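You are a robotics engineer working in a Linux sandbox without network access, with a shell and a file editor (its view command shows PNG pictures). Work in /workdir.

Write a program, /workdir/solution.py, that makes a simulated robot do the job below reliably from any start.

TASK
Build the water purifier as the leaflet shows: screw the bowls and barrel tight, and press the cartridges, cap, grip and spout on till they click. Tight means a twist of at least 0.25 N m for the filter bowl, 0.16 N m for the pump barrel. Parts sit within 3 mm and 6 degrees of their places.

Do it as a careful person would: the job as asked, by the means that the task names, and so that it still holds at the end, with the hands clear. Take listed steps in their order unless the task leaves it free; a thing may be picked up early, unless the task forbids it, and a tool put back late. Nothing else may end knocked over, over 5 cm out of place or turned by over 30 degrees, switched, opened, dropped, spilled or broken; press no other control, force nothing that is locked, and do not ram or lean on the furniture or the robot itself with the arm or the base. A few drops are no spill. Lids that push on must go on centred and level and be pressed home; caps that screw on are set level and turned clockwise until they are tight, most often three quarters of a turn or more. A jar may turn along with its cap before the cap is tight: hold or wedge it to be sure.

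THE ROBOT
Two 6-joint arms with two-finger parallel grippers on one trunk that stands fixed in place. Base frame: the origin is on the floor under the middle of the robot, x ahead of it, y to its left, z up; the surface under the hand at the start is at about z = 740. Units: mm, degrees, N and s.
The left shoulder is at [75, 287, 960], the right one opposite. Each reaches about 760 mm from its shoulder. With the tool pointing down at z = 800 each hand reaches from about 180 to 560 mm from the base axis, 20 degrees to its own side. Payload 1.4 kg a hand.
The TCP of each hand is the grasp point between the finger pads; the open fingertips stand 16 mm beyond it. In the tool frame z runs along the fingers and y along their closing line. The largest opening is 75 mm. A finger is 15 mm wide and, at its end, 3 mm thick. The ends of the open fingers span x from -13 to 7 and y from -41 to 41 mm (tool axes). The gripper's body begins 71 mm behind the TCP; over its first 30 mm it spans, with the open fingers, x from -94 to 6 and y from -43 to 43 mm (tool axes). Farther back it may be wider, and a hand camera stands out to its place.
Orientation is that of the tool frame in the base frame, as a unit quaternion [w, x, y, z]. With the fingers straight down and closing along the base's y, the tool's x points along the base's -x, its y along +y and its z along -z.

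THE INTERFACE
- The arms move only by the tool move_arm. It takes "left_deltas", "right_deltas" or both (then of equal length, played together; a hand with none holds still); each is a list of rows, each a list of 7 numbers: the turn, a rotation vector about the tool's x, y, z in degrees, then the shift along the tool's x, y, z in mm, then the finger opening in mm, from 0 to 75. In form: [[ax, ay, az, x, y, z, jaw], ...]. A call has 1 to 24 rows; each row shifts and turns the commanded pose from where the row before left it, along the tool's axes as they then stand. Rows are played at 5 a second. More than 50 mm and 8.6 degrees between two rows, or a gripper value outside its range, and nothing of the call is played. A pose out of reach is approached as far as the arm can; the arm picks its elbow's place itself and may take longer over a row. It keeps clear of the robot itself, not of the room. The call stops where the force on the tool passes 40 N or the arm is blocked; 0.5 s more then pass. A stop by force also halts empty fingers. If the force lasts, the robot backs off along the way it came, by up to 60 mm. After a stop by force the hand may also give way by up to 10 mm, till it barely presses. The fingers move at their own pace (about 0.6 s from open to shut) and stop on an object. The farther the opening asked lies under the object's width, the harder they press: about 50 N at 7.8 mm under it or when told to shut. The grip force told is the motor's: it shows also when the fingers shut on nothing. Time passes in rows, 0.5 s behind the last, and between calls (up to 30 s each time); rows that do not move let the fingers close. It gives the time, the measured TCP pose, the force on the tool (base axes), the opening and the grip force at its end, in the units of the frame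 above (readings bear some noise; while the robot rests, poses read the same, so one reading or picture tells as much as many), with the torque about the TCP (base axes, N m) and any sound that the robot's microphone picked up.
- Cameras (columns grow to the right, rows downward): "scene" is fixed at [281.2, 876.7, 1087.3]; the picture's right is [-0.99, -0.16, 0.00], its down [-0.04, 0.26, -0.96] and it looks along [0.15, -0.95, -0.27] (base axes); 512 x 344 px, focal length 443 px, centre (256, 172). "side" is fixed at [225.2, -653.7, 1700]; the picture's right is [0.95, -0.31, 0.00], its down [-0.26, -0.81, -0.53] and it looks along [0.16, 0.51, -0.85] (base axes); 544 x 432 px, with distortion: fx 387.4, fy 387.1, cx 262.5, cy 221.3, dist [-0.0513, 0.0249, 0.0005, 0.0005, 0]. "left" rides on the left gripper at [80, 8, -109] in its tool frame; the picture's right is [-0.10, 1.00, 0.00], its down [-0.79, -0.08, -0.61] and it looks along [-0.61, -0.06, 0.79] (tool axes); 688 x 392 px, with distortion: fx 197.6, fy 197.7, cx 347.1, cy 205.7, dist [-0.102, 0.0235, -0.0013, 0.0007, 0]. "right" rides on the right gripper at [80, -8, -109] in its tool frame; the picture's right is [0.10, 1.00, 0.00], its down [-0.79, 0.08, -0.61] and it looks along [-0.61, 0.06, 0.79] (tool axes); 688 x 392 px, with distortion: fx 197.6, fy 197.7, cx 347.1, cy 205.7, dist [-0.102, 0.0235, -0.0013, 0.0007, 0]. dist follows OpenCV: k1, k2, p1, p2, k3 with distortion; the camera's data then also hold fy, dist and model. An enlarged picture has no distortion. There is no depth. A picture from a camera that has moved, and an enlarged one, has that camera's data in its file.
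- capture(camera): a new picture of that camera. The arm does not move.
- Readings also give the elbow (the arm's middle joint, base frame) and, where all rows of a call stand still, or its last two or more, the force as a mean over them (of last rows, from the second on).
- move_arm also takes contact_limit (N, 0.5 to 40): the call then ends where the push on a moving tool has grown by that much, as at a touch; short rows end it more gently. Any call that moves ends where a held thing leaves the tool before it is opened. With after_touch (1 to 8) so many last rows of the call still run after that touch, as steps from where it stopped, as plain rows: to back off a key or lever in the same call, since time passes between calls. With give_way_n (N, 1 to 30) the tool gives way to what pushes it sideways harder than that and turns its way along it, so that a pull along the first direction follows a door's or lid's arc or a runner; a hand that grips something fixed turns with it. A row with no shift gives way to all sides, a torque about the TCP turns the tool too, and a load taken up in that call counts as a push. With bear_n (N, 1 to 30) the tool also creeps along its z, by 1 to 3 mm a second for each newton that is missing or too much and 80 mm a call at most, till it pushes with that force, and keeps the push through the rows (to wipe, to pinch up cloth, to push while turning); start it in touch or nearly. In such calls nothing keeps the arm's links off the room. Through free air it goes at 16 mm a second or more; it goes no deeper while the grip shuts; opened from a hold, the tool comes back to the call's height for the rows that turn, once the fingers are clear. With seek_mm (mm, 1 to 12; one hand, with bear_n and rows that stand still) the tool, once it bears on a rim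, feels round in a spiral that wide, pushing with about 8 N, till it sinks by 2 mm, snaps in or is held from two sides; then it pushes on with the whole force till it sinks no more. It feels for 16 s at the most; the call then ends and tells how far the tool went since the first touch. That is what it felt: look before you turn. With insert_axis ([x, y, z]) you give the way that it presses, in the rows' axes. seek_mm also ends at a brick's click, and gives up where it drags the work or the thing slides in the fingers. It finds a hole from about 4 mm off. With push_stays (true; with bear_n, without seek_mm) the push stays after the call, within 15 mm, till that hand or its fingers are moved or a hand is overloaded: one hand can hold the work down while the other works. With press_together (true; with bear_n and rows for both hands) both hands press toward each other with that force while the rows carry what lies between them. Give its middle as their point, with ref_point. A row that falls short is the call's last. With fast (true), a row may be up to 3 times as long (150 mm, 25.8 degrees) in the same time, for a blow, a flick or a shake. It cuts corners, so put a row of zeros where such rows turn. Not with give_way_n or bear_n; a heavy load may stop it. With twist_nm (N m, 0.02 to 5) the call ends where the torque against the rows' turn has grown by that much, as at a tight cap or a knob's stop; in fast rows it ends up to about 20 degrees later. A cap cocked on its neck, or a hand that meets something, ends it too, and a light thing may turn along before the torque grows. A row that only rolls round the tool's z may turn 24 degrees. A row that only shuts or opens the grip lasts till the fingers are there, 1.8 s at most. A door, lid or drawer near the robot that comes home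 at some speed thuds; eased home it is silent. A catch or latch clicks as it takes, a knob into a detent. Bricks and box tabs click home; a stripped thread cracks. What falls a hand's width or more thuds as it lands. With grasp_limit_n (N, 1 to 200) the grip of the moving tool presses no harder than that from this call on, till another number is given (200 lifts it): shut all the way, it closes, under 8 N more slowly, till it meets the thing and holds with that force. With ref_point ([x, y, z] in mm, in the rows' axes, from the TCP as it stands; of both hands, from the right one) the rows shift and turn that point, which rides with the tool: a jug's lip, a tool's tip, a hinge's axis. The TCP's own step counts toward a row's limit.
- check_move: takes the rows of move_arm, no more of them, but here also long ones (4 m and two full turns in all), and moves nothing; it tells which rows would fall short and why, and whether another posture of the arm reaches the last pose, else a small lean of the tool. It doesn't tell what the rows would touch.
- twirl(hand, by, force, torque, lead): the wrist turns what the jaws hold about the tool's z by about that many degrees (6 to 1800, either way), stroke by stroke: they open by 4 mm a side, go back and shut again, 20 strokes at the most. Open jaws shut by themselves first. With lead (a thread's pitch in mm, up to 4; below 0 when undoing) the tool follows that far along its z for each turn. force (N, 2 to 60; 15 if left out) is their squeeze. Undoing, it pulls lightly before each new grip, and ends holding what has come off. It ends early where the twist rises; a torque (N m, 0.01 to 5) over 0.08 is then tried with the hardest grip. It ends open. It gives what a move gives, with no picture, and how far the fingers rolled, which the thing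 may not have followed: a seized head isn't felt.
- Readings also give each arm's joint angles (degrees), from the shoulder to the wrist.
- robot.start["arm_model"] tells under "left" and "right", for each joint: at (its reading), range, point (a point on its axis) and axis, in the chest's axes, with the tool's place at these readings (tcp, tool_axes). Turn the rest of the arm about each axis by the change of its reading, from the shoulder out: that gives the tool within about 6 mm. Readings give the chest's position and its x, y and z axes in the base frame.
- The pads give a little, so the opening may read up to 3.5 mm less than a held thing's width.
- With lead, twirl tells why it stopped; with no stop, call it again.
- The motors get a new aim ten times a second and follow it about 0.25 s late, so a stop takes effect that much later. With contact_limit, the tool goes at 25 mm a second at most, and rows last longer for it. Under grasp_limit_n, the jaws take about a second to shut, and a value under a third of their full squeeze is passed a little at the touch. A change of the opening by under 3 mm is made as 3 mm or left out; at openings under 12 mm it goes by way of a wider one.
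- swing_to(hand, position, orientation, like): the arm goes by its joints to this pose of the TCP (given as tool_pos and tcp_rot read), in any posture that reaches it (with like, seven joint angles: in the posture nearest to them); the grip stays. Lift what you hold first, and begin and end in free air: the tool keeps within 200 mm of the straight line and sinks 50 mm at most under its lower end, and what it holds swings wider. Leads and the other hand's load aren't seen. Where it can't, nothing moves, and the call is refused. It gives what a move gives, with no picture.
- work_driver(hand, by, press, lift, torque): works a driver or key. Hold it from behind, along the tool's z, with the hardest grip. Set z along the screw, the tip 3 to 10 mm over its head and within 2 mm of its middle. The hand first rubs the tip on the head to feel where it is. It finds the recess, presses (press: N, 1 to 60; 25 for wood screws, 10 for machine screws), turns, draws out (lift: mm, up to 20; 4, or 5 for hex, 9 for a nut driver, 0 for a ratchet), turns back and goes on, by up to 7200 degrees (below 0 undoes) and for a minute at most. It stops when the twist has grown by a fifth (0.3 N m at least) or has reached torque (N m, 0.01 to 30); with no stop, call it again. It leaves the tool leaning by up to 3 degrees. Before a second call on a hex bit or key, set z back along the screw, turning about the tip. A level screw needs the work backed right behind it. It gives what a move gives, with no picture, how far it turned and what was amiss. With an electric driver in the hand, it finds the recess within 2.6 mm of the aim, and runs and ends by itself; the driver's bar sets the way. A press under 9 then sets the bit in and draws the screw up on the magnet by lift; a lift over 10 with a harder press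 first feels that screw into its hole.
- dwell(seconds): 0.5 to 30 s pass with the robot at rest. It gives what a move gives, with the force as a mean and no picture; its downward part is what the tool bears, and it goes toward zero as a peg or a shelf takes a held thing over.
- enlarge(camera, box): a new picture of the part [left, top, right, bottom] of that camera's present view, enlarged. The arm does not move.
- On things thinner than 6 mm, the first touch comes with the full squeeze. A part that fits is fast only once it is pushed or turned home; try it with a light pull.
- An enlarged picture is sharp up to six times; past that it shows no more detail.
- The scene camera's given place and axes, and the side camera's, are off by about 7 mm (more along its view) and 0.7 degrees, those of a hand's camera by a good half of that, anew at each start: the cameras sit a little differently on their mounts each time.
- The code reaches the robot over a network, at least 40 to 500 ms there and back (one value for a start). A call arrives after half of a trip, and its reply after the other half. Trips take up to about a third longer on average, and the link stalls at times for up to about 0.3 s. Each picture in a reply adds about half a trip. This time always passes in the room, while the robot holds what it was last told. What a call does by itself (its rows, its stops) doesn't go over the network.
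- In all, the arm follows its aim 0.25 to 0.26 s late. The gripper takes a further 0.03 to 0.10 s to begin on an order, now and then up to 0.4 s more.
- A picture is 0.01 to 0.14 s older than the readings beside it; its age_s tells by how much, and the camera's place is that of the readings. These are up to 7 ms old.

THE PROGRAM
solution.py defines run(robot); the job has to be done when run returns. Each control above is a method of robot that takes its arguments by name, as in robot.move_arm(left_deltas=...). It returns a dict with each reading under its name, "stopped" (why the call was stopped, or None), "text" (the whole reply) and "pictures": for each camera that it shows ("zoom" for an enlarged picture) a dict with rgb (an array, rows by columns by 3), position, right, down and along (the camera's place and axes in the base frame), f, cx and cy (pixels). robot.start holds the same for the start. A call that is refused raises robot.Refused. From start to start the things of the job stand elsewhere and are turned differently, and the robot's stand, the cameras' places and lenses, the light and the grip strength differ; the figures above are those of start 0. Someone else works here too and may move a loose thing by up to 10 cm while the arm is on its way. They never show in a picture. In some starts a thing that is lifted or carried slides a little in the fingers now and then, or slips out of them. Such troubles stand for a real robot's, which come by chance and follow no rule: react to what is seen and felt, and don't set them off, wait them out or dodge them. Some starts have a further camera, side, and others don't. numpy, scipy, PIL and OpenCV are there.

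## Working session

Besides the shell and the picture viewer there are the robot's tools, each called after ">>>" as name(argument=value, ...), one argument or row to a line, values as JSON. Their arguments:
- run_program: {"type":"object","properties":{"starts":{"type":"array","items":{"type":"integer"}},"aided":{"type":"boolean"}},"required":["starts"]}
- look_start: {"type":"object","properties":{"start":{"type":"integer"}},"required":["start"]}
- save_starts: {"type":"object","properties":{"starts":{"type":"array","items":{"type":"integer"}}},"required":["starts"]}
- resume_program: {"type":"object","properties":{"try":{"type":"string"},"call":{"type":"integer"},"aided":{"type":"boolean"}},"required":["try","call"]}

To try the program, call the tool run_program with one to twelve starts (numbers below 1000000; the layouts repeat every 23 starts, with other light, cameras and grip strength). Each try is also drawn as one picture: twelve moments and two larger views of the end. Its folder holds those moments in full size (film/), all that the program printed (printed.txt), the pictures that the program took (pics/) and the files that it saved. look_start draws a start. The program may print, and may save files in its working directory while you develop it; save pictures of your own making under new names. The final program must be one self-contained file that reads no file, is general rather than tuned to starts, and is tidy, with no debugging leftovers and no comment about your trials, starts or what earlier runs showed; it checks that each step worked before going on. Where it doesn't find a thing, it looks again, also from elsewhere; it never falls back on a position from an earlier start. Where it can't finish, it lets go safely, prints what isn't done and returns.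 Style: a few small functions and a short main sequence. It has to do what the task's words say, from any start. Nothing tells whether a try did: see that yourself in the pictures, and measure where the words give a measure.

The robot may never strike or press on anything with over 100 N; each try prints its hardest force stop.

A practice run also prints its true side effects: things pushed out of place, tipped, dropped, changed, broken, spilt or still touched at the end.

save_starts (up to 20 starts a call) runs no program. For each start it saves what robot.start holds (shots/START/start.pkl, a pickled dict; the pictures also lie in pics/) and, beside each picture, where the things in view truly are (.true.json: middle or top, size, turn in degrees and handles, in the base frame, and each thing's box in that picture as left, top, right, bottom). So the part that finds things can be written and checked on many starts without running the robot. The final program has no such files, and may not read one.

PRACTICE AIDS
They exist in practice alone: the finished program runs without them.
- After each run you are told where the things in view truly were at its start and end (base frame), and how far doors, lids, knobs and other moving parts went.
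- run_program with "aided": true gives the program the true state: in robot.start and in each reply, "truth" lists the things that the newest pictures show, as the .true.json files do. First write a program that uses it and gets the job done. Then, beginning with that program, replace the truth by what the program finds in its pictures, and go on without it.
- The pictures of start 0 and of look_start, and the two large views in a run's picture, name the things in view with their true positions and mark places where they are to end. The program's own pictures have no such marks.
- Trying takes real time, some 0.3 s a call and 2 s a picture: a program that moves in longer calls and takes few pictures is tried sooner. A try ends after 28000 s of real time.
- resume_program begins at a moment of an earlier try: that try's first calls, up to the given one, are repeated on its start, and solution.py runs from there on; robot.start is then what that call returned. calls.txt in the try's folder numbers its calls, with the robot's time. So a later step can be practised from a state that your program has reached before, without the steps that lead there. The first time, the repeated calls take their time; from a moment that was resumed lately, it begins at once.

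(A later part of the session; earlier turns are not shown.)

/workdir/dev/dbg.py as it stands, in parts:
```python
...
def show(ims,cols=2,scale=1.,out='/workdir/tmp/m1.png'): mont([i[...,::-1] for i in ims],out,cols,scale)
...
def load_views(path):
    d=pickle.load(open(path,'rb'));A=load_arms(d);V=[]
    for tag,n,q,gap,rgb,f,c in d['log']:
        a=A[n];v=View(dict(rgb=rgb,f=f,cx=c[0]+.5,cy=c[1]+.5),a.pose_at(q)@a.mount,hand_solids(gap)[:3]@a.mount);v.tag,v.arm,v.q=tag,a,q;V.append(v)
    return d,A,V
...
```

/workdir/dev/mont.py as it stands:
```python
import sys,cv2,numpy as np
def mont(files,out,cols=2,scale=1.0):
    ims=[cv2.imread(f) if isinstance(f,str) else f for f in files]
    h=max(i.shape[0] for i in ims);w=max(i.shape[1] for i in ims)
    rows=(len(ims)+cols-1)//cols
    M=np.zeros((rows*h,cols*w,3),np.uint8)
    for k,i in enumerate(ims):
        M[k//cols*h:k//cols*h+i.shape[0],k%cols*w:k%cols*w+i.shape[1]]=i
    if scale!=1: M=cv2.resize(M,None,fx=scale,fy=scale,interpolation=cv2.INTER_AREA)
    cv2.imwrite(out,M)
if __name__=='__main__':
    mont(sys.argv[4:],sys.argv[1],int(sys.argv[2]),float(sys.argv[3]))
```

```bash
cd /workdir; cat src/a_head.py src/b_shapes.py src/c_view.py
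```

```text
"""Builds the water purifier with two soft arms and their hand cameras.

All poses are 4x4 matrices in mm, in the frame of the purifier's base: the origin lies on the table under
its middle, y points to its pump end and z up. A part's own z runs from its lower end to its upper end.
"""
import cv2
import numpy as np
from numpy.linalg import inv, norm
from scipy.optimize import least_squares
from scipy.spatial.transform import Rotation


class Failed(Exception):
    """A step did not work."""


# ---------------------------------------------------------------- geometry

X, Y, Z = np.eye(3)


def unit(v):
    return v / (norm(v, axis=-1, keepdims=True) + 1e-12)


def rot(axis, degrees):
    """Turn(s) about the axis x, y or z."""
    a = np.radians(degrees)
    T = np.tile(np.eye(4), np.shape(a) + (1, 1))
    i, j = {'x': (1, 2), 'y': (2, 0), 'z': (0, 1)}[axis]
    T[..., i, i] = T[..., j, j] = np.cos(a)
    T[..., j, i], T[..., i, j] = np.sin(a), -np.sin(a)
    return T


def shift(x=0, y=0, z=0):
    p = np.stack(np.broadcast_arrays(x, y, z), -1)
    T = np.tile(np.eye(4), p.shape[:-1] + (1, 1))
    T[..., :3, 3] = p
    return T


def frame(rotation, position):
    T = shift(*position)
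    T[:3, :3] = rotation.as_matrix()
    return T


def apply(T, points):
    return np.asarray(points, float) @ np.swapaxes(T[..., :3, :3], -1, -2) + (T[:3, 3] if T.ndim == 2 else T[..., None, :3, 3])


def twist(w, centre=np.zeros(3)):
    """The motion that turns by the rotation vector w[:3] about the centre and shifts by w[3:]."""
    R = Rotation.from_rotvec(w[:3], degrees=True)
    return frame(R, centre - R.apply(centre) + w[3:])


def untwist(T, centre=np.zeros(3)):
    return np.r_[Rotation.from_matrix(T[:3, :3]).as_rotvec(degrees=True), apply(T, centre) - centre]


def angle(a, b):
    return np.degrees(np.arccos(np.clip((unit(a) * unit(b)).sum(-1), -1, 1)))


def azimuth(v):
    return np.degrees(np.arctan2(v[..., 1], v[..., 0]))


def wrap(degrees):
    return (degrees + 180) % 360 - 180


# ---------------------------------------------------------------- shapes

# A material: the change of colour that is met on leaving its outline (zero: any change), and its brightness.
ANY = (0, 0, 0)
PAINT, BLUE, RED = ((1.5, 0, -1.1), 2), ((.8, 0, -.8), 3), ((-.8, .8, 0), 3)
BRASS, WHITE, BLACK = ((-.6, -.3, .8), 5), ((-.33, -.33, -.33), 8), ((.33, .33, .33), 1)
GREY, STEEL, WOOD = (ANY, 4), (ANY, 7), (ANY, 4)


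def circle(n):
    a = np.arange(n) * 2 * np.pi / n
    return np.c_[np.cos(a), np.sin(a), 0 * a]


def between(a, b, spacing):
    n = max(int(norm(np.subtract(b, a)) / spacing), 1)
    return a + (np.arange(n)[:, None] + .5) / n * np.subtract(b, a)


def edge_rows(points, along, outward, change):
    """Edge samples: each row holds a point, the edge's direction, its outer side and the change of colour."""
    return np.hstack(np.broadcast_arrays(points, along, outward, change))


def hull(planes):
    """A convex solid: its planes (outward normal, offset), filled up to a common number."""
    planes = np.array(planes, float)
    return np.resize(planes / norm(planes[:, :3], axis=1, keepdims=True), (14, 4))


class Cylinder:
    def __init__(self, radius, z0, z1, material, place=np.eye(4), ends=(1, 1), bores=(0, 0)):
        """ends: 0 where the rim doesn't show, 1 for a free end, or the material that goes on beyond it."""
        self.radius, self.z, self.material, self.place, self.ends, self.bores = radius, (z0, z1), material, place, ends, bores
        self.solid = hull(np.r_[np.c_[circle(12), [-.97 * radius] * 12], [[*Z, -z1], [*-Z, z0]]]) @ inv(place)
        ring = circle(max(int(radius * .8), 4)) * radius
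        levels = np.linspace(z0, z1, int((z1 - z0) / 9) + 2)
        self.skin = apply(place, np.vstack([ring + z * Z for z in levels] + [ring / 2 + z * Z for z in self.z]))

    def edges(self, eye):
        eye, r, (change, brightness) = apply(inv(self.place), eye), self.radius, self.material
        half = np.degrees(np.arccos(min(r / norm(eye[:2]), 1)))
        rows = [edge_rows(between(r * side + self.z[0] * Z, r * side + self.z[1] * Z, 4), Z, side, change)
                for side in rot('z', azimuth(eye) + np.array([-half, half]))[:, :3, 0]]
        for z, out, end, bore in zip(self.z, (-Z, Z), self.ends, self.bores):
            side = circle(int(10 + 1.4 * r))
            rim, along = r * side + z * Z, np.cross(Z, side)
            side_seen, face_seen = ((eye - rim) * side).sum(1) > 0, (eye - rim) @ out > 0
            if end == 1:
                rows.append(edge_rows(rim, along, side + out, change)[side_seen != face_seen])
                rows.append(edge_rows(rim, along, side - out, ANY)[side_seen & face_seen])
            elif end:
                rows.append(edge_rows(rim, along, out, np.sign(end[1] - brightness) * np.ones(3) / 3)[side_seen])
            if bore:
                rows.append(edge_rows(bore * side + z * Z, along, -side, ANY)[face_seen][::1 + (bore < r / 2)])
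        return moved_edges(self.place, np.vstack(rows))


class Box:
    def __init__(self, low, high, material, bevel=0.):
        self.low, self.high, self.material, self.bevel = np.array(low, float), np.array(high, float), material, bevel
        self.solid = hull(np.r_[np.c_[np.eye(3), .6 * bevel - self.high], np.c_[-np.eye(3), self.low + .6 * bevel]])
        axes = [np.linspace(a, b, int((b - a) / 9) + 2) for a, b in zip(low, high)]
        grid = np.stack(np.meshgrid(*axes), -1).reshape(-1, 3)
        self.skin = grid[((grid == self.high) | (grid == self.low) & (Z == 0)).any(1)]

    def edges(self, eye):
        middle, half, rows = (self.low + self.high) / 2, (self.high - self.low) / 2 - self.bevel, []
        for n, m, along in [(s * n, t * m, np.cross(n, m)) for n, m in ((X, Y), (X, Z), (Y, Z)) for s in (-1, 1) for t in (-1, 1)]:
            corner = middle + (n + m) * half
            a, b = (eye - corner) @ n, (eye - corner) @ m
            if a * b < 0:
                out = unit(abs(b) * n + abs(a) * m)
                points = between(corner - along * half, corner + along * half, 6) + self.bevel * out
                rows.append(edge_rows(points, along, out, self.material[0]))
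        return np.vstack(rows)


class Fingertips:
    """The outline of the open fingers as the hand's camera sees it, in the tool frame."""
    middle = np.zeros(3)
    lines = [((6.5, 40.2, 14.5), (6.5, 44.4, -9), Y), ((6.5, 45.9, -14), (6.5, 50.9, -26), Y), ((5.5, 37.5, 16), (-2, 37.5, 16), Z),
             ((-7.3, 37.5, 14), (-24.6, 37.5, -8), Z - X), ((6.2, 37.8, 16), (6.2, 39.7, 16), Z)]

    def edges(self, pose, eye):
        return moved_edges(pose, np.vstack([edge_rows(between(a * m, b * m, 1 if a[2] != b[2] else .4), unit(b * m - a * m), out * m, PAINT[0])
                                            for a, b, out in self.lines for m in (X + Y + Z, X - Y + Z)]))


def moved_edges(T, rows):
    R = T[:3, :3].T
    return np.c_[rows[:, :3] @ R + T[:3, 3], rows[:, 3:6] @ R, rows[:, 6:9] @ R, rows[:, 9:]]


def hidden(points, eye, solids):
    """Which points the solids hide from the eye."""
    a = solids[..., :3] @ points.T + solids[..., 3:] + .4
    b = solids[..., :3] @ eye[:, None] + solids[..., 3:] + .4
    crossing = a / (a - b + 1e-12)
    enters = np.where(a > 0, np.where(b < 0, crossing, 9), 0).max(1)
    leaves = np.where((a <= 0) & (b > 0), crossing, 1).min(1)
    return (enters < leaves).any(0)


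class Shape:
    """A rigid thing made of cylinders and boxes."""

    def __init__(self, *pieces):
        self.pieces = pieces
        self.solids = np.array([p.solid for p in pieces])
        self.skin = np.vstack([p.skin for p in pieces])
        self.middle = (self.skin.min(0) + self.skin.max(0)) / 2

    def edges(self, pose, eye):
        """The edges that the thing shows to the eye at that pose."""
        eye = apply(inv(pose), eye)
        rows = np.vstack([p.edges(eye) for p in self.pieces])
        return moved_edges(pose, rows[~hidden(rows[:, :3], eye, self.solids)])


PUMP, SEDIMENT, CARBON, OUT = (shift(0, y, 26) for y in (105, 25, -60, -125))
BASE = Shape(
    Box((-36, -145, 0), (36, 145, 26), PAINT, bevel=2), Box((-12, 145, 0), (12, 167, 3), BLUE), Box((-12, -167, 0), (12, -145, 3), BLUE),
    Cylinder(10.9, 0, 10, BRASS, PUMP, (1, 0)), Cylinder(9.5, 10, 14, BRASS, PUMP, (0, 1)), Cylinder(12, 0, 18, BRASS, OUT, bores=(0, 6)),
    *[piece for boss in (SEDIMENT, CARBON) for piece in (
        Cylinder(20.5, 0, 12, WHITE, boss, (0, 0)), Cylinder(19, 12, 18, WHITE, boss, (0, 1)), Cylinder(4.8, 18, 28.3, WHITE, boss, (0, 1)))])


def tube(radius, path, material):
    """Cylinders along a path of (x, z) points."""
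    return [Cylinder(radius, 0, np.hypot(c - a, d - b), material, shift(a, 0, b) @ rot('y', np.degrees(np.arctan2(c - a, d - b))),
                     (0, int((c, d) == path[-1]))) for (a, b), (c, d) in zip(path, path[1:])]


def hand_solids(gap):
    """The hand in the tool frame: fingers, body, wrist and camera."""
    fingers = [hull([(0, -s, 0, gap / 2), (0, s, .3, -gap / 2 - 7.5), (1, 0, 0, -7), (0, 0, 1, -16), (0, 0, -1, -60),
                     (-54, 0, 57, -1180), (-1, 0, 0, -101), (0, s, 0, -gap / 2 - 26)]) for s in (-1, 1)]
    return np.r_[fingers, HAND.solids]


HAND = Shape(Box((-101, -43, -85), (6, 43, -48), GREY), Cylinder(32, -200, -85, GREY, shift(x=-44)),
             Box((-15, -14, -132), (75, 14, -114), GREY), Box((70, -22, -137), (105, 22, -103), GREY))


# ---------------------------------------------------------------- pictures

class View:
    """A picture without distortion, the pose of its camera and the solids that stand in its way."""

    def __init__(self, picture, pose, screens):
        self.rgb, self.pose, self.screens = picture['rgb'], pose, screens
        self.f, self.centre = picture['f'], np.array([picture['cx'], picture['cy']]) - .5
        self.image = cv2.GaussianBlur(np.sqrt(self.rgb.astype(np.float32) + 4), (0, 0), .7)

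    def local(self, points):
        return (points - self.pose[:3, 3]) @ self.pose[:3, :3]

    def project(self, points):
        p = self.local(points)
        return self.centre + self.f * p[..., :2] / np.maximum(p[..., 2:], 1)

    def covers(self, pixels):
        return ((pixels > 3) & (pixels < np.array(self.rgb.shape[1::-1]) - 4)).all(-1)

    def sees(self, points):
        return self.covers(self.project(points)) & ~hidden(self.local(points), np.zeros(3), self.screens)

    def normals(self, edges):
        """Where the edges lie in the picture, and their outward directions there."""
        pixels = self.project(edges[:, :3])
        normal = unit(self.project(edges[:, :3] + .1 * edges[:, 3:6]) - pixels) @ [[0, 1], [-1, 0]]
        outward = self.project(edges[:, :3] + .1 * edges[:, 6:9]) - pixels
        return pixels, normal * np.where((outward * normal).sum(1) < 0, -1, 1)[:, None]


def sample(image, pixels):
    p = pixels.astype(np.float32).reshape(len(pixels), -1, 2)
    values = cv2.remap(image, p[..., 0], p[..., 1], cv2.INTER_LINEAR, borderMode=cv2.BORDER_REPLICATE)
    return values.reshape(pixels.shape[:-1] + image.shape[2:])


def contrast(steps, change):
    """How strong the colour steps are, and how strong in the way that is expected."""
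    grey = steps.mean(-1, keepdims=True)
    strength = np.sqrt(grey[..., 0] ** 2 + 4 * ((steps - grey) ** 2).mean(-1))
    return strength, np.where(change.any(-1), np.maximum((steps * change).sum(-1), 0), .7 * strength)


def nearest_edges(view, edges, reach):
    """For each edge sample: the way (px) to the picture's edge, the trust in it and the direction."""
    pixels, normal = view.normals(edges)
    k = np.arange(-int(2 * reach) - 3, int(2 * reach) + 4)
    across = pixels[:, None] + k[:, None] * normal[:, None]
    along = 1.5 * normal[:, None] @ [[0, 1], [-1, 0]]
    colours = sum(sample(view.image, across + s * along) for s in (-1, 0, 1)) / 3
    strength, fitting = contrast(colours[:, 2:] - colours[:, :-2], edges[:, None, 9:])
    before, here, after, fitting, k = strength[:, :-2], strength[:, 1:-1], strength[:, 2:], fitting[:, 1:-1], k[2:-2]
    merit = np.where((here >= before) & (here > after), fitting / (fitting + .6), 0) * np.exp(-.5 * (k / reach) ** 2)
    best = np.arange(len(edges)), merit.argmax(1)
    way = k[best[1]] + np.clip((before - after) / (2 * (before - 2 * here + after) - 1e-6), -.5, .5)[best]
    return way, (merit[best] > 0) * fitting[best] ** 2 / (fitting[best] ** 2 + .09), normal


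def fit(shape, pose, views, spread, reach=6):
    """Moves the pose till the shape's edges lie on those of the pictures. Gives it and the share of edges met.

    spread: how far it may be expected to turn (degrees) and shift (mm), about and along the world's axes.
    """
    prior, start, met = np.diag(1 / np.square(spread, dtype=float)), pose, 0
    for reach in np.repeat(np.geomspace(reach, 1.3, 5), 2):
        centre, rows = apply(pose, shape.middle), []
        for view in views:
            edges = shape.edges(pose, view.pose[:3, 3])
            edges = edges[view.sees(edges[:, :3])]
            if len(edges):
                way, trust, normal = nearest_edges(view, edges, reach)
                p = view.local(edges[:, :3])
                pull = view.f / p[:, 2:] * np.c_[normal, -(normal * p[:, :2]).sum(1) / p[:, 2]] @ view.pose[:3, :3].T
                rows.append(np.c_[np.radians(np.cross(edges[:, :3] - centre, pull)), pull, way, trust])
        if sum(map(len, rows)) < 12:
            return start, 0
        rows, step = np.vstack(rows), np.zeros(6)
        J, way, trust = rows[:, :6], rows[:, 6], rows[:, 7]
        back = prior @ untwist(start @ inv(pose), centre)
        for _ in range(4):
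            weight = trust / (1 + (2 * (way - J @ step) / reach) ** 2) ** 2 / reach
            step = np.linalg.solve(J.T * weight @ J + prior, J.T * weight @ way + back)
        pose, met = twist(step, centre) @ pose, np.mean(trust * (abs(way - J @ step) < 1.3))
    return pose, met


def search(shape, poses, view, span, count=3):
    """Slides each of the poses over the table by up to span mm; gives those that meet the most edges."""
    pixel = norm(apply(poses[0], shape.middle) - view.pose[:3, 3]) / view.f
    step = max(span / 30, 2 * pixel, 1.5)
    blur = cv2.GaussianBlur(view.image, (0, 0), .5 * step / pixel)
    slopes = [cv2.Sobel(blur, cv2.CV_32F, i, 1 - i) * (step / pixel / 5) for i in (1, 0)]
    offsets = np.stack(np.meshgrid(*[np.arange(-span, span + 1, step)] * 2, [0]), -1).reshape(-1, 3)
    found = []
    for pose in poses:
        edges = shape.edges(pose, view.pose[:3, 3])
        edges = edges[::len(edges) // 70 + 1]
        normal = view.normals(edges)[1].astype(np.float32)[:, None, :, None]
        pixels = view.project(edges[:, None, :3] + offsets)
        gx, gy = (sample(s, pixels) for s in slopes)
        fitting = contrast(gx * normal[:, :, 0] + gy * normal[:, :, 1], edges[:, None, 9:].astype(np.float32))[1]
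        askew = contrast(gx * normal[:, :, 1] - gy * normal[:, :, 0], np.zeros(3))[0]
        fitting = np.maximum(fitting - askew, 0) * view.covers(pixels)
        merit = (fitting / (fitting + .4)).mean(0)
        found.append((merit.max(), shift(*offsets[merit.argmax()]) @ pose))
    return [pose for _, pose in sorted(found, key=lambda f: -f[0])[:count]]
```

```bash
cd /workdir; cat src/d_arm.py src/e_calib.py; cat dev/dbg.py
```

```text
# ---------------------------------------------------------------- arms

LOW, HIGH = np.array([-100, -80, 32, -84, -84, -114]), np.array([100, 112, 165, 84, 84, 114])
FOREARM, CRANK = np.hypot(60, 245), np.degrees(np.arctan2(60, 245))
TABLE = 740
OPEN = 75


def forward(side, q):
    """The tool's pose in the robot's frame for the joint angles q."""
    q = np.moveaxis(q, -1, 0)
    elbow = shift(60, 300 * side, 960) @ rot('z', q[0]) @ shift(20) @ rot('y', q[1]) @ shift(z=264)
    wrist = elbow @ rot('y', q[2]) @ shift(-60, 0, 245) @ rot('y', q[3]) @ shift(z=74)
    return wrist @ rot('x', q[4]) @ rot('z', q[5]) @ shift(44, 0, 166.3)


def inverse(side, T):
    """The joint angles for the tool's pose in the robot's frame; NaN where it is out of reach."""
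    wrist = (T @ [-44, 0, -166.3, 1])[..., :3] - [60, 300 * side, 960]
    M = rot('z', -azimuth(wrist)) @ T
    pitch = np.radians((np.degrees(np.arctan2(M[..., 0, 2], M[..., 2, 2])) + 40) % 360 - 40)
    r, z = np.hypot(wrist[..., 0], wrist[..., 1]) - 20 - 74 * np.sin(pitch), wrist[..., 2] - 74 * np.cos(pitch)
    with np.errstate(invalid='ignore'):
        bend = np.arccos((r * r + z * z - 264 ** 2 - FOREARM ** 2) / (2 * 264 * FOREARM))
    lift = np.arctan2(r, z) - np.arctan2(FOREARM * np.sin(bend), 264 + FOREARM * np.cos(bend))
    q = [np.radians(azimuth(wrist)), lift, bend, pitch - lift - bend,
         np.arcsin(np.clip(-M[..., 1, 2], -1, 1)), np.arctan2(M[..., 1, 0], M[..., 1, 1])]
    return np.degrees(np.stack(q, -1)) + [0, 0, CRANK, -CRANK, 0, 0]


def camera_pose(picture):
    return frame(Rotation.from_matrix(np.transpose([picture[k] for k in ('right', 'down', 'along')])), picture['position'])


def straight(a, b):
    """Poses along the straight way from a to b."""
    w = untwist(b @ inv(a), a[:3, 3])
    n = int(max(norm(w[:3]) / 4, norm(w[3:]) / 8)) + 1
    return np.array([twist(w * k / n, a[:3, 3]) @ a for k in range(1, n + 1)])


class Arm:
    """One arm: turns its readings into true poses and drives it against the friction of its joints."""

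    def __init__(self, robot, name):
        self.robot, self.name, self.side = robot, name, 1 if name == 'left' else -1
        self.offset, self.sag, self.stand = np.zeros(6), np.zeros(3), np.array([-530., 0, -TABLE])
        self.friction = np.array([.25, .75, .48, .42, .52, .42])
        self.fix, self.jaw, self.part, self.hold = np.eye(4), OPEN, None, None
        self.read(robot.start)
        self.aim, self.lens = self.q, robot.start['pictures'][name]
        self.mount = self.told_mount = inv(forward(self.side, self.q)) @ camera_pose(self.lens)

    def read(self, reply):
        w, x, y, z = reply[self.name + '_tcp_rot']
        self.q = inverse(self.side, frame(Rotation.from_quat([x, y, z, w]), reply[self.name + '_tool_pos']))
        self.gap, self.force = reply[self.name + '_finger_gap'], np.array(reply[self.name + '_contact_force'])

    def error(self, q):
        """By how much the joints truly stand beyond their readings."""
        levers = np.sin(np.radians(np.cumsum(q[..., 1:4], -1))) * [1, 1, .8]
        error = np.zeros_like(q) + self.offset
        error[..., 1:4] += self.sag * np.cumsum(levers[..., ::-1], -1)[..., ::-1]
        return error

    def pose_at(self, q):
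        return self.fix @ shift(*self.stand) @ forward(self.side, q + self.error(q))

    @property
    def pose(self):
        return self.pose_at(self.q)

    def joints(self, T):
        """The readings at which the tool truly has that pose."""
        q = inverse(self.side, inv(self.fix @ shift(*self.stand)) @ T)
        return q - self.error(q - self.offset)

    def room(self, T):
        """Degrees left to the nearest joint limit at that pose; below zero where it is out of reach."""
        q = self.joints(T)
        return np.nan_to_num(np.minimum(q - LOW, HIGH - q).min(-1), nan=-99)

    def send(self, aims, **options):
        """Plays rows that take the arm's aim through these joint angles."""
        poses = forward(self.side, np.vstack([self.aim, *aims]))
        rows = [[*map(float, untwist(inv(a) @ b)), float(self.jaw)] for a, b in zip(poses, poses[1:])]
        reply = self.robot.move_arm(**{self.name + '_deltas': rows}, **options)
        self.read(reply)
        self.aim = self.q if reply['stopped'] else aims[-1]
        return reply

    def follow(self, path, pace=30, **options):
        """Goes along a path of joint readings at about pace mm a row."""
        path = np.vstack([self.q, *path])
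        if np.isnan(path).any():
            raise Failed(f'the {self.name} arm cannot reach there')
        poses = forward(self.side, path)
        turns = Rotation.from_matrix((inv(poses[:-1]) @ poses[1:])[:, :3, :3]).magnitude()
        lengths = np.r_[0, np.cumsum(np.maximum(norm(np.diff(poses[:, :3, 3], axis=0), axis=1), 320 * turns))]
        n = int(lengths[-1] / pace) + 2
        marks = lengths[-1] * np.clip((np.arange(n + 1) - .5) / (n - 1), 0, 1)
        steps = np.transpose([np.interp(marks, lengths, column) for column in path.T])
        lag = lead = np.clip(self.aim - self.q, -self.friction, self.friction)
        aims = []
        for before, q in zip(steps, steps[1:]):
            lead = np.clip(lead + 6 * (q - before), -self.friction, self.friction)
            aims.append(q + lead)
        self.aim = self.q + lag
        for k in range(0, len(aims), 24):
            reply = self.send(aims[k:k + 24], **options)
            if reply['stopped']:
                return reply
        self.friction = self.friction + .05 * np.clip(path[-1] - self.q, -.5, .5) * (lead - lag) / self.friction
        return reply

    def move(self, T, pace=20, within=None, **options):
        """Takes the tool straight to a pose, and corrects it till it is within so many mm."""
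        reply = self.follow(self.joints(straight(self.pose, T)), pace, **options)
        for _ in range(4):
            if not within or reply['stopped'] or norm((T - self.pose)[:3, 3]) < within:
                break
            reply = self.follow([self.joints(T)], **options)
        return reply

    def grip(self, jaw, **options):
        self.jaw = jaw
        return self.send([self.aim], **options)

    def look(self, points=None):
        """An enlarged picture that holds these points, or all that lies before the fingers."""
        height, width = self.lens['rgb'].shape[:2]
        centre, box = np.array([self.lens['cx'], self.lens['cy']]), np.array([width / 4, 0, width * 3 / 4, height / 2])
        if points is not None:
            p = apply(inv(self.pose @ self.mount), points)
            p = np.clip(p[:, :2] / np.maximum(p[:, 2:], 1), -1.3, 1.3)
            r2 = (p ** 2).sum(1, keepdims=True)
            pixels = centre + self.lens['f'] * p * (1 + self.lens['dist'][0] * r2 + self.lens['dist'][1] * r2 ** 2)
            half = np.maximum(np.ptp(pixels, axis=0) / 2 + 5, np.array([width, height]) / 12)
            middle = np.clip((pixels.min(0) + pixels.max(0)) / 2, half, [width, height] - half)
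            box = np.clip(np.r_[middle - half, middle + half], 0, [width, height] * 2)
        picture = self.robot.enlarge(camera=self.name, box=[int(b) for b in box])['pictures']['zoom']
        self.q = inverse(self.side, camera_pose(picture) @ inv(self.told_mount))
        return View(picture, self.pose @ self.mount, hand_solids(self.gap)[:3] @ self.mount)


# ---------------------------------------------------------------- calibration

def viewpoints(arm, target, near, far, roll=0):
    """Postures, high over the table, from which the hand's camera sees the target; the steepest looks come first."""
    rng = np.random.default_rng(0)
    way, roll = unit(rng.normal([.5, 0, -1], .6, (2000, 3))), rng.uniform(-roll, roll, 2000)
    eyes = target - way * rng.uniform(near, far, (2000, 1))
    radial = azimuth(eyes - arm.stand - [60, 300 * arm.side, 0])
    upright = wrap(azimuth(way) - radial) * -way[:, 2]
    poses = (shift(*eyes.T) @ rot('z', azimuth(way)) @ rot('y', angle(way, Z)) @ rot('z', roll + upright)
             @ rot('y', 15) @ shift(-80, 0, 109))[np.argsort(way[:, 2])]
    return arm.joints(poses[(arm.room(poses) > 4) & (poses[:, 2, 3] > 215) & (poses[:, 0, 3] - arm.stand[0] > 270)])


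def parking(arm):
    return np.array([30 * arm.side, 0, 85, 80, 0, 0])


def swing(arm, q):
    """Goes by the joints to q."""
    arm.fix = np.eye(4)
    reply = arm.follow(np.linspace(arm.q, q, 30)[1:], 36)
    if reply['stopped']:
        raise Failed(f'the {arm.name} arm was stopped: {reply["stopped"]}')


def find_base(view, span):
    """Where the base seems to be for a camera whose pose is known only roughly, and the share of its edges met."""
    guesses = [shift(z=z) @ rot('x', tilt) @ rot('z', yaw) for z in (-22, 0, 22) for tilt in (-4, 0, 4) for yaw in (-7, -3.5, 0, 3.5, 7)]
    found = [search(BASE, [rot('y', lean) @ guess for lean in (-4, 0, 4)], view, 20, 1)[0] for guess in search(BASE, guesses, view, span, 4)]
    return max((fit(BASE, pose, [view], [4, 4, 4, 30, 30, 20], 8) for pose in found), key=lambda f: f[1])


def measure_mount(arm):
    """Learns where the camera sits on the hand from a picture of the fingertips."""
    view = arm.look(apply(arm.pose, [(0, y, z) for y in (-55, 55) for z in (-25, 30)]))
    view.pose, view.screens = np.eye(4), view.screens[:0]
    guesses = search(Fingertips(), shift(z=np.arange(-12, 13, 4)) @ inv(arm.told_mount), view, 14)
    hand, met = max((fit(Fingertips(), guess, [view], [.3, .3, .3, 5, 5, 5], 8) for guess in guesses), key=lambda f: f[1])
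    if met > .55:
        arm.mount = inv(hand)
    return met > .55


def tune(arm, sights, mount):
    """Fits the arm's joint errors, stand and camera mount to sights of the base: (readings, true camera pose)."""
    stand = np.r_[arm.stand[:2], -TABLE]
    q, cameras = (np.array(column) for column in zip(*sights))

    def misfit(x):
        arm.offset, arm.stand, arm.mount, arm.sag = x[:6], stand + x[6:9], twist(x[9:15], 10 * Z) @ mount, x[15:]
        errors = [untwist(e) / [.2, .3, .15, .6, .6, .6] for e in arm.pose_at(q) @ arm.mount @ inv(cameras)]
        return np.r_[np.ravel(errors), x / np.repeat([2.5, 60, 1, .3, .4, .15, .4], [6, 2, 1, 3, 3, 2, 1])]

    start = least_squares(misfit, np.zeros(18)).x
    misfit(least_squares(misfit, start, loss='soft_l1').x)


def varied(arm, q, count):
    """A short tour through so many of the postures, as unlike each other as can be."""
    chosen = [arm.q]
    for _ in range(count):
        chosen.append(q[np.min([norm(q - c, axis=1) for c in chosen], 0).argmax()])
    tour = [chosen.pop(0)]
    while chosen:
        tour.append(chosen.pop(int(np.argmin([abs(c - tour[-1]).max() for c in chosen]))))
    return tour[1:]


def calibrate(arm):
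    """Finds the base, then learns the arm's errors from pictures of it."""
    first = arm.stand
    for aside, distance in ((0, 500), (150, 480), (-150, 480), (0, 400)):
        arm.stand = first + [0, aside, 0]
        swing(arm, viewpoints(arm, np.zeros(3), distance - 20, distance + 20)[0])
        if measure_mount(arm):
            view = arm.look()
            base, met = find_base(view, 200)
            if met > .6:
                break
    else:
        raise Failed('the base is not to be seen')
    arm.stand = arm.stand - base[:3, 3] * [1, 1, 0]
    mount, shots, sights = arm.mount, [(arm.q, view)], [(arm.q, inv(base) @ view.pose)]
    tune(arm, sights, mount)
    for q in varied(arm, viewpoints(arm, 26 * Z, 290, 420, 90), 8):
        swing(arm, q)
        view = arm.look(BASE.skin * 1.15)
        base, met = find_base(view, 45) if len(sights) < 5 else fit(BASE, np.eye(4), [view], [1, 1, 1, 5, 5, 5], 12)
        shots.append((arm.q, view))
        if met > .6:
            sights.append((arm.q, inv(base) @ view.pose))
            tune(arm, sights, mount)
    for _ in range(2):
        sights = []
        for q, view in shots:
            view.pose = arm.pose_at(q) @ arm.mount
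            base, met = fit(BASE, np.eye(4), [view], [.5, .5, .5, 3, 3, 3], 5)
            if met > .55:
                sights.append((q, inv(base) @ view.pose))
        if len(sights) < 6:
            raise Failed(f'the {arm.name} arm could not be calibrated')
        tune(arm, sights, mount)
    swing(arm, parking(arm))


from core import *
import pickle,time
from mont import mont
np.set_printoptions(precision=2,suppress=True,linewidth=170)
def pic_pose(p): return frame(Rotation.from_matrix(np.array([p['right'],p['down'],p['along']]).T),p['position'])
def draw(v,shape,pose,col=(255,255,0),im=None):
    im=v.rgb.copy() if im is None else im
    E=shape.edges(pose,v.pose[:3,3]);E=E[v.sees(E[:,:3])]
    for u in v.project(E[:,:3]): cv2.circle(im,(int(u[0]*16),int(u[1]*16)),12,col,-1,cv2.LINE_AA,4)
    return im
def show(ims,cols=2,scale=1.,out='/workdir/tmp/m1.png'): mont([i[...,::-1] for i in ims],out,cols,scale)
def load_arms(d,start=0):
    class R: start=pickle.load(open('/workdir/shots/0/start.pkl','rb'))
    A={}
    for n,st in d['arms'].items():
        a=Arm(R,n);a.__dict__.update(st);A[n]=a
    return A
def load_views(path):
    d=pickle.load(open(path,'rb'));A=load_arms(d);V=[]
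    for tag,n,q,gap,rgb,f,c in d['log']:
        a=A[n];v=View(dict(rgb=rgb,f=f,cx=c[0]+.5,cy=c[1]+.5),a.pose_at(q)@a.mount,hand_solids(gap)[:3]@a.mount);v.tag,v.arm,v.q=tag,a,q;V.append(v)
    return d,A,V
def plane(v,T,x0,x1,y0,y1,s=4,grid=10):
    xs,ys=np.arange(x0,x1,1/s),np.arange(y1,y0,-1/s);G=np.stack(np.meshgrid(xs,ys,[0]),-1)[:,:,0]
    im=sample(v.rgb,v.project(G@T[:3,:3].T+T[:3,3])).copy()
    for x in range(int(np.ceil(x0/grid))*grid,x1,grid):
        for y in range(int(np.ceil(y0/grid))*grid,y1,grid): cv2.circle(im,(int((x-x0)*s),int((y1-y)*s)),3 if x==y==0 else 1,(0,255,0),-1)
    return im
```

```bash
cd /workdir; ls start0/pics shots shots/0 shots/0/pics; cat shots/0/pics/*side.true.json | python3 -c "
import json,sys
d=json.load(sys.stdin)
for t in (d if isinstance(d,list) else d.get('things',d)): print(t)
"; cat dev/geofit.py; cat runs/011_start0/printed.txt | head -40; ls runs/011_start0 runs/011_start0/pics | head -60
```

```text
shots:
0
1
10
11
12
13
14
2
3
4
5
6
7
8
9

shots/0:
pics
start.pkl

shots/0/pics:
000_left.json
000_left.png
000_left.true.json
000_right.json
000_right.png
000_right.true.json
000_scene.json
000_scene.png
000_scene.true.json
000_side.json
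000_side.png
000_side.true.json

start0/pics:
000_left.json
000_left.png
000_right.json
000_right.png
000_scene.json
000_scene.png
000_side.json
000_side.png
{'name': 'bowl seal', 'centre': [450.0, -288.0, 752.0], 'size': [53.0, 53.0, 4.0], 'yaw': -90.0, 'tilt': 0, 'foot_top_z': [750.0, 754.0], 'box': [294, 270, 314, 290]}
{'name': 'bowl seal', 'centre': [450.0, -372.0, 752.0], 'size': [53.0, 53.0, 4.0], 'yaw': -90.0, 'tilt': 0, 'foot_top_z': [750.0, 754.0], 'box': [311, 299, 325, 305]}
{'name': 'pump piston', 'centre': [560.0, 210.0, 806.0], 'size': [22.0, 22.0, 125.0], 'yaw': -90.0, 'tilt': 0, 'foot_top_z': [744.0, 869.0], 'box': [279, 110, 285, 138]}
{'name': 'sediment cartridge', 'centre': [383.0, -9.0, 756.0], 'size': [33.0, 33.0, 80.0], 'yaw': -63.0, 'tilt': 90, 'foot_top_z': [740.0, 773.0], 'box': [236, 190, 263, 214]}
{'name': 'carbon cartridge', 'centre': [615.0, 27.0, 756.0], 'size': [33.0, 33.0, 80.0], 'yaw': -49.0, 'tilt': 90, 'foot_top_z': [740.0, 773.0], 'box': [304, 164, 332, 184]}
{'name': 'filter bowl', 'centre': [381.0, -492.0, 767.0], 'size': [54.0, 54.0, 108.0], 'yaw': 25.0, 'tilt': 90, 'foot_top_z': [740.0, 794.0], 'box': [285, 348, 333, 389]}
{'name': 'filter bowl', 'centre': [543.0, -371.0, 767.0], 'size': [54.0, 54.0, 108.0], 'yaw': 85.0, 'tilt': 90, 'foot_top_z': [740.0, 794.0], 'box': [334, 272, 368, 320]}
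{'name': 'pump barrel', 'centre': [302.0, 174.0, 756.0], 'size': [32.0, 32.0, 100.0], 'yaw': -18.0, 'tilt': 90, 'foot_top_z': [740.0, 772.0], 'box': [191, 158, 225, 168]}
{'name': 'barrel cap', 'centre': [380.0, 353.0, 747.0], 'size': [42.0, 42.0, 15.0], 'yaw': 163.0, 'tilt': 0, 'foot_top_z': [740.0, 755.0], 'box': [213, 116, 225, 128]}
{'name': 'pump grip', 'centre': [415.0, 178.0, 755.0], 'size': [42.0, 42.0, 31.0], 'yaw': -10.0, 'tilt': 0, 'foot_top_z': [740.0, 771.0], 'box': [235, 148, 249, 160]}
{'name': 'purifier spout', 'centre': [672.0, -201.0, 747.0], 'size': [59.0, 20.0, 90.0], 'yaw': -150.0, 'tilt': 91, 'foot_top_z': [733.0, 761.0], 'box': [350, 220, 385, 238]}
from dbg import *
I=np.eye(4)
def geofit(make,g,free,obs,spread,its=(4,3,2,2,1.5,1.3,1.3)):
    """obs: list of [view,pose]; refines params and per-view poses"""
    g=dict(g);P=np.diag(1/np.square(spread,dtype=float));starts=[o[1] for o in obs]
    for reach in its:
        S=make(**g);Ss=[make(**{**g,k:g[k]+1e-4}) for k in free];Hg=np.eye(len(free))*.3;bg=np.zeros(len(free));st=[];sc=[]
        for (v,pose),p0 in zip(obs,starts):
            eye=apply(inv(pose),v.pose[:3,3])
            raw=lambda s:np.vstack([p.edges(eye) for p in s.pieces])
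            R=raw(S);E=moved_edges(pose,R);ok=~hidden(R[:,:3],eye,S.solids)&v.sees(E[:,:3]);E=E[ok]
            d,w,n=nearest_edges(v,E,reach);U=v.project(E[:,:3]);c=apply(pose,S.middle);p=v.local(E[:,:3])
            pull=v.f/p[:,2:]*np.c_[n,-(n*p[:,:2]).sum(1)/p[:,2]]@v.pose[:3,:3].T;J=np.c_[np.radians(np.cross(E[:,:3]-c,pull)),pull]
            K=[]
            for s in Ss:
                R2=raw(s);K.append(((v.project(apply(pose,R2[ok,:3]))-U)*n).sum(1)/1e-4 if len(R2)==len(R) else 0*d)
            K=np.array(K).T.reshape(len(d),-1);K[abs(K)>100]=0;sc.append((w*(abs(d)<1.3)).mean());w=w/(1+(2*d/reach)**2)**2/reach
            A=inv(J.T*w@J+P);B=J.T*w@K;b=J.T*w@d+P@untwist(p0@inv(pose),c)
            Hg+=K.T*w@K-B.T@A@B;bg+=K.T*w@d-B.T@A@b;st.append((A,B,b,c))
        x=np.linalg.solve(Hg,bg)
        for k,dx in zip(free,x): g[k]+=dx
        for o,(A,B,b,c) in zip(obs,st): o[1]=twist(A@(b-B@x),c)@o[1]
    print(round(np.mean(sc),2),{k:round(float(g[k]),2) for k in free})
    return g
left [-0.45 -0.42  0.72 -0.01 -2.54  0.4 ] [-508.38   25.64 -737.04] [ 0.14 -0.04  0.16] [ 0.08  0.01  0.01  0.25 -2.99  2.09] [0.22 0.79 0.66 0.53 0.56 0.42]
right [ 0.35  0.39 -0.03 -1.72  1.31  1.07] [-517.86   29.05 -737.76] [ 0.   -0.13 -0.16] [-0.07  0.14  0.07  3.17  3.38 -2.36] [0.24 0.85 0.64 0.56 0.56 0.36]
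runs/011_start0:
calls.txt
film
film.png
log.pkl
pics
printed.txt
solution.py

runs/011_start0/pics:
000_left.json
000_left.png
000_right.json
000_right.png
000_scene.json
000_scene.png
000_side.json
000_side.png
005_zoom.json
005_zoom.png
008_zoom.json
008_zoom.png
011_zoom.json
011_zoom.png
013_zoom.json
013_zoom.png
016_zoom.json
016_zoom.png
018_zoom.json
018_zoom.png
022_zoom.json
022_zoom.png
024_zoom.json
024_zoom.png
027_zoom.json
027_zoom.png
031_zoom.json
031_zoom.png
034_zoom.json
034_zoom.png
036_zoom.json
036_zoom.png
039_zoom.json
039_zoom.png
041_zoom.json
041_zoom.png
045_zoom.json
045_zoom.png
047_zoom.json
047_zoom.png
050_zoom.json
050_zoom.png
052_zoom.json
052_zoom.png
055_side.json
055_side.png
056_scene.json
056_scene.png
058_zoom.json
058_zoom.png
```

View /workdir/start0/pics/000_side.png

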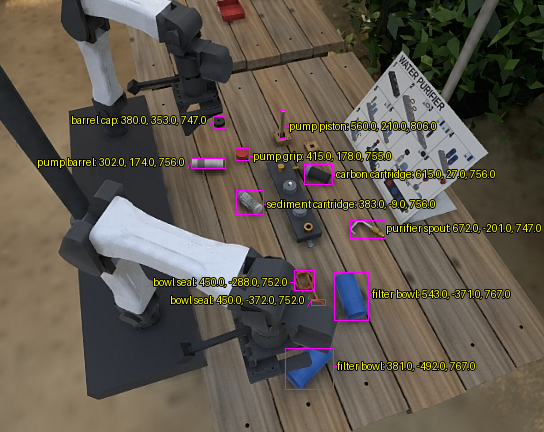

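```bash
cd /workdir; python3 - <<'E'
import json,glob
for s in range(15):
    seen={}
    for f in glob.glob(f'shots/{s}/pics/*.true.json'):
        d=json.load(open(f)); d=d if isinstance(d,list) else d.get('things',d)
        for t in d: seen[(t['name'],tuple(t['centre']))]=t
    print(s,' '.join(f"{k[0].split()[-1][:3] if 'cart' not in k[0] else k[0][:3]}({int(k[1][0])},{int(k[1][1])},{int(t['yaw'])}{'' if abs(t['tilt']-90)<5 else '/'+str(t['tilt'])})" for k,t in sorted(seen.items())))
E
python3 - <<'E'
import sys; sys.path.insert(0,'/workdir/dev')
from dbg import *
d,A,V=load_views('/workdir/runs/011_start1/log.pkl')
print([(v.arm.name[0],v.tag) for v in V]); print(d.keys())
show([v.rgb for v in V if v.tag=='survey'],2,.8)
E
```

```text
0 cap(380,353,163/0) sea(450,-372,-90/0) sea(450,-288,-90/0) car(615,27,-49) bow(381,-492,25) bow(543,-371,85) bar(302,174,-18) gri(415,178,-10/0) pis(560,210,-90/0) spo(672,-201,-150) sed(383,-9,-63)
1 cap(369,370,-33/0) sea(450,-272,-90/0) sea(450,-188,-90/0) car(568,-220,-117) bow(622,120,-17) bow(630,9,8) bar(521,251,-17) gri(512,403,12/0) pis(560,310,-90/0) spo(426,53,78) sed(422,-71,31)
2 cap(389,0,-22/0) sea(500,-372,-90/0) sea(500,-288,-90/0) car(423,-98,-29) bow(425,-472,-46) bow(640,-72,-82) bar(451,238,45) gri(722,67,97/0) pis(610,210,-90/0) spo(592,306,-20) sed(611,-280,-104)
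3 cap(481,411,-114/0) sea(450,-172,-90/0) sea(450,-88,-90/0) car(623,-245,-66) bow(416,96,-133) bow(445,-320,30) bar(659,259,-171) gri(648,430,29/0) pis(560,410,-90/0) spo(369,370,109) sed(645,24,123)
4 cap(452,96,-168/0) sea(450,-272,-90/0) sea(450,-188,-90/0) car(548,-239,-24) bow(647,-210,103) bow(662,-378,126) bar(661,34,-25) gri(610,179,-146/0) pis(560,310,-90/0) spo(317,209,-147) sed(546,-396,-1)
5 cap(424,-63,99/0) sea(450,-422,-90/0) sea(450,-338,-90/0) car(322,-473,-34) bow(520,-407,-119) bow(651,-330,-155) bar(627,-66,81) gri(455,377,132/0) pis(560,160,-90/0) spo(673,195,173) sed(617,-194,6)
6 cap(363,279,75/0) sea(450,-272,-90/0) sea(450,-188,-90/0) car(709,-66,-12) bow(550,-305,2) bow(648,161,-1) bar(680,58,-27) gri(446,123,-127/0) pis(560,310,-90/0) spo(582,-28,-17) sed(311,-117,173)
7 cap(373,239,6/0) sea(450,-372,-90/0) sea(450,-288,-90/0) car(282,-100,150) bow(608,-10,-49) bow(658,-157,80) bar(672,307,-90) gri(497,429,-146/0) pis(560,210,-90/0) spo(379,79,42) sed(398,-79,-111)
8 cap(443,198,37/0) sea(450,-372,-90/0) sea(450,-288,-90/0) car(427,-133,-5) bow(571,-229,164) bow(624,-47,95) bar(397,29,64) gri(650,211,32/0) pis(560,210,-90/0) spo(490,414,-3) sed(777,-368,-107)
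9 cap(291,379,15/0) sea(450,-372,-90/0) sea(450,-288,-90/0) car(637,-284,-6) bow(612,-196,21) bow(633,-411,118) bar(296,-8,96) gri(409,282,70/0) pis(560,210,-90/0) spo(431,31,133) sed(484,-487,-31)
10 cap(396,55,13/0) sea(450,-472,-90/0) sea(450,-388,-90/0) car(695,-203,-69) bow(287,-362,11) bow(697,-58,90) bar(598,-16,12) gri(526,284,149/0) pis(560,110,-90/0) spo(258,62,-139) sed(443,-284,-151)
11 cap(383,-176,50/0) sea(450,-472,-90/0) sea(450,-388,-90/0) car(264,-315,-80) bow(586,-370,-138) bow(613,-217,-108) bar(630,-62,164) gri(467,89,-166/0) pis(560,110,-90/0) spo(362,42,177) sed(720,-470,126)
12 cap(406,-5,-25/0) sea(450,-472,-90/0) sea(450,-388,-90/0) car(767,-356,-136) bow(310,-350,7) bow(454,-306,132) bar(306,-186,-68) gri(438,69,134/0) pis(560,110,-90/0) spo(671,-184,146) sed(639,-414,-101)
13 cap(446,-164,-90/0) sea(450,-472,-90/0) sea(450,-388,-90/0) car(548,-328,-70) bow(560,-533,122) bow(670,-273,77) bar(299,71,-7) gri(706,-35,146/0) pis(560,110,-90/0) spo(344,-91,-58) sed(578,-396,-105)
14 cap(397,163,29/0) sea(450,-372,-90/0) sea(450,-288,-90/0) car(601,-443,51) bow(331,-361,-12) bow(668,-95,-143) bar(513,178,45) gri(419,258,29/0) pis(560,210,-90/0) spo(697,31,-88) sed(630,-290,-148)
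[('l', 'calib'), ('l', 'calib'), ('l', 'calib'), ('l', 'calib'), ('l', 'calib'), ('l', 'calib'), ('l', 'calib'), ('l', 'calib'), ('l', 'calib'), ('r', 'calib'), ('r', 'calib'), ('r', 'calib'), ('r', 'calib'), ('r', 'calib'), ('r', 'calib'), ('r', 'calib'), ('r', 'calib'), ('r', 'calib'), ('l', 'survey'), ('l', 'survey'), ('l', 'survey'), ('l', 'survey'), ('l', ('pump piston', array([ 54.28, 242.07,  67.83]))), ('l', ('pump piston', array([ 54.28, 242.07,  67.83]))), ('l', ('filter bowl', array([116.28,  52.07,  28.83]))), ('l', ('filter bowl', array([116.28,  52.07,  28.83]))), ('l', ('filter bowl', array([124.28, -58.93,  28.83]))), ('l', ('filter bowl', array([124.28, -58.93,  28.83]))), ('l', ('pump barrel', array([ 15.28, 183.07,  17.83]))), ('l', ('pump barrel', array([ 15.28, 183.07,  17.83]))), ('l', ('barrel cap', array([-136.72,  302.07,    8.83]))), ('l', ('barrel cap', array([-136.72,  302.07,    8.83]))), ('l', ('pump grip', array([  6.28, 335.07,  16.83]))), ('l', ('pump grip', array([  6.28, 335.07,  16.83]))), ('l', ('purifier spout', array([-79.72, -14.93,   8.83]))), ('l', ('purifier spout', array([-79.72, -14.93,   8.83]))), ('r', 'survey'), ('r', 'survey'), ('r', 'survey'), ('r', 'survey'), ('r', ('bowl seal', array([ -55.72, -255.93,   13.83]))), ('r', ('bowl seal', array([ -55.72, -255.93,   13.83]))), ('r', ('bowl seal', array([ -55.72, -339.93,   13.83]))), ('r', ('bowl seal', array([ -55.72, -339.93,   13.83]))), ('r', ('sediment cartridge', array([ -83.72, -138.93,   17.83]))), ('r', ('sediment cartridge', array([ -83.72, -138.93,   17.83]))), ('r', ('carbon cartridge', array([  62.28, -287.93,   17.83]))), ('r', ('carbon cartridge', array([  62.28, -287.93,   17.83])))]
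dict_keys(['arms', 'truth', 'log'])
```

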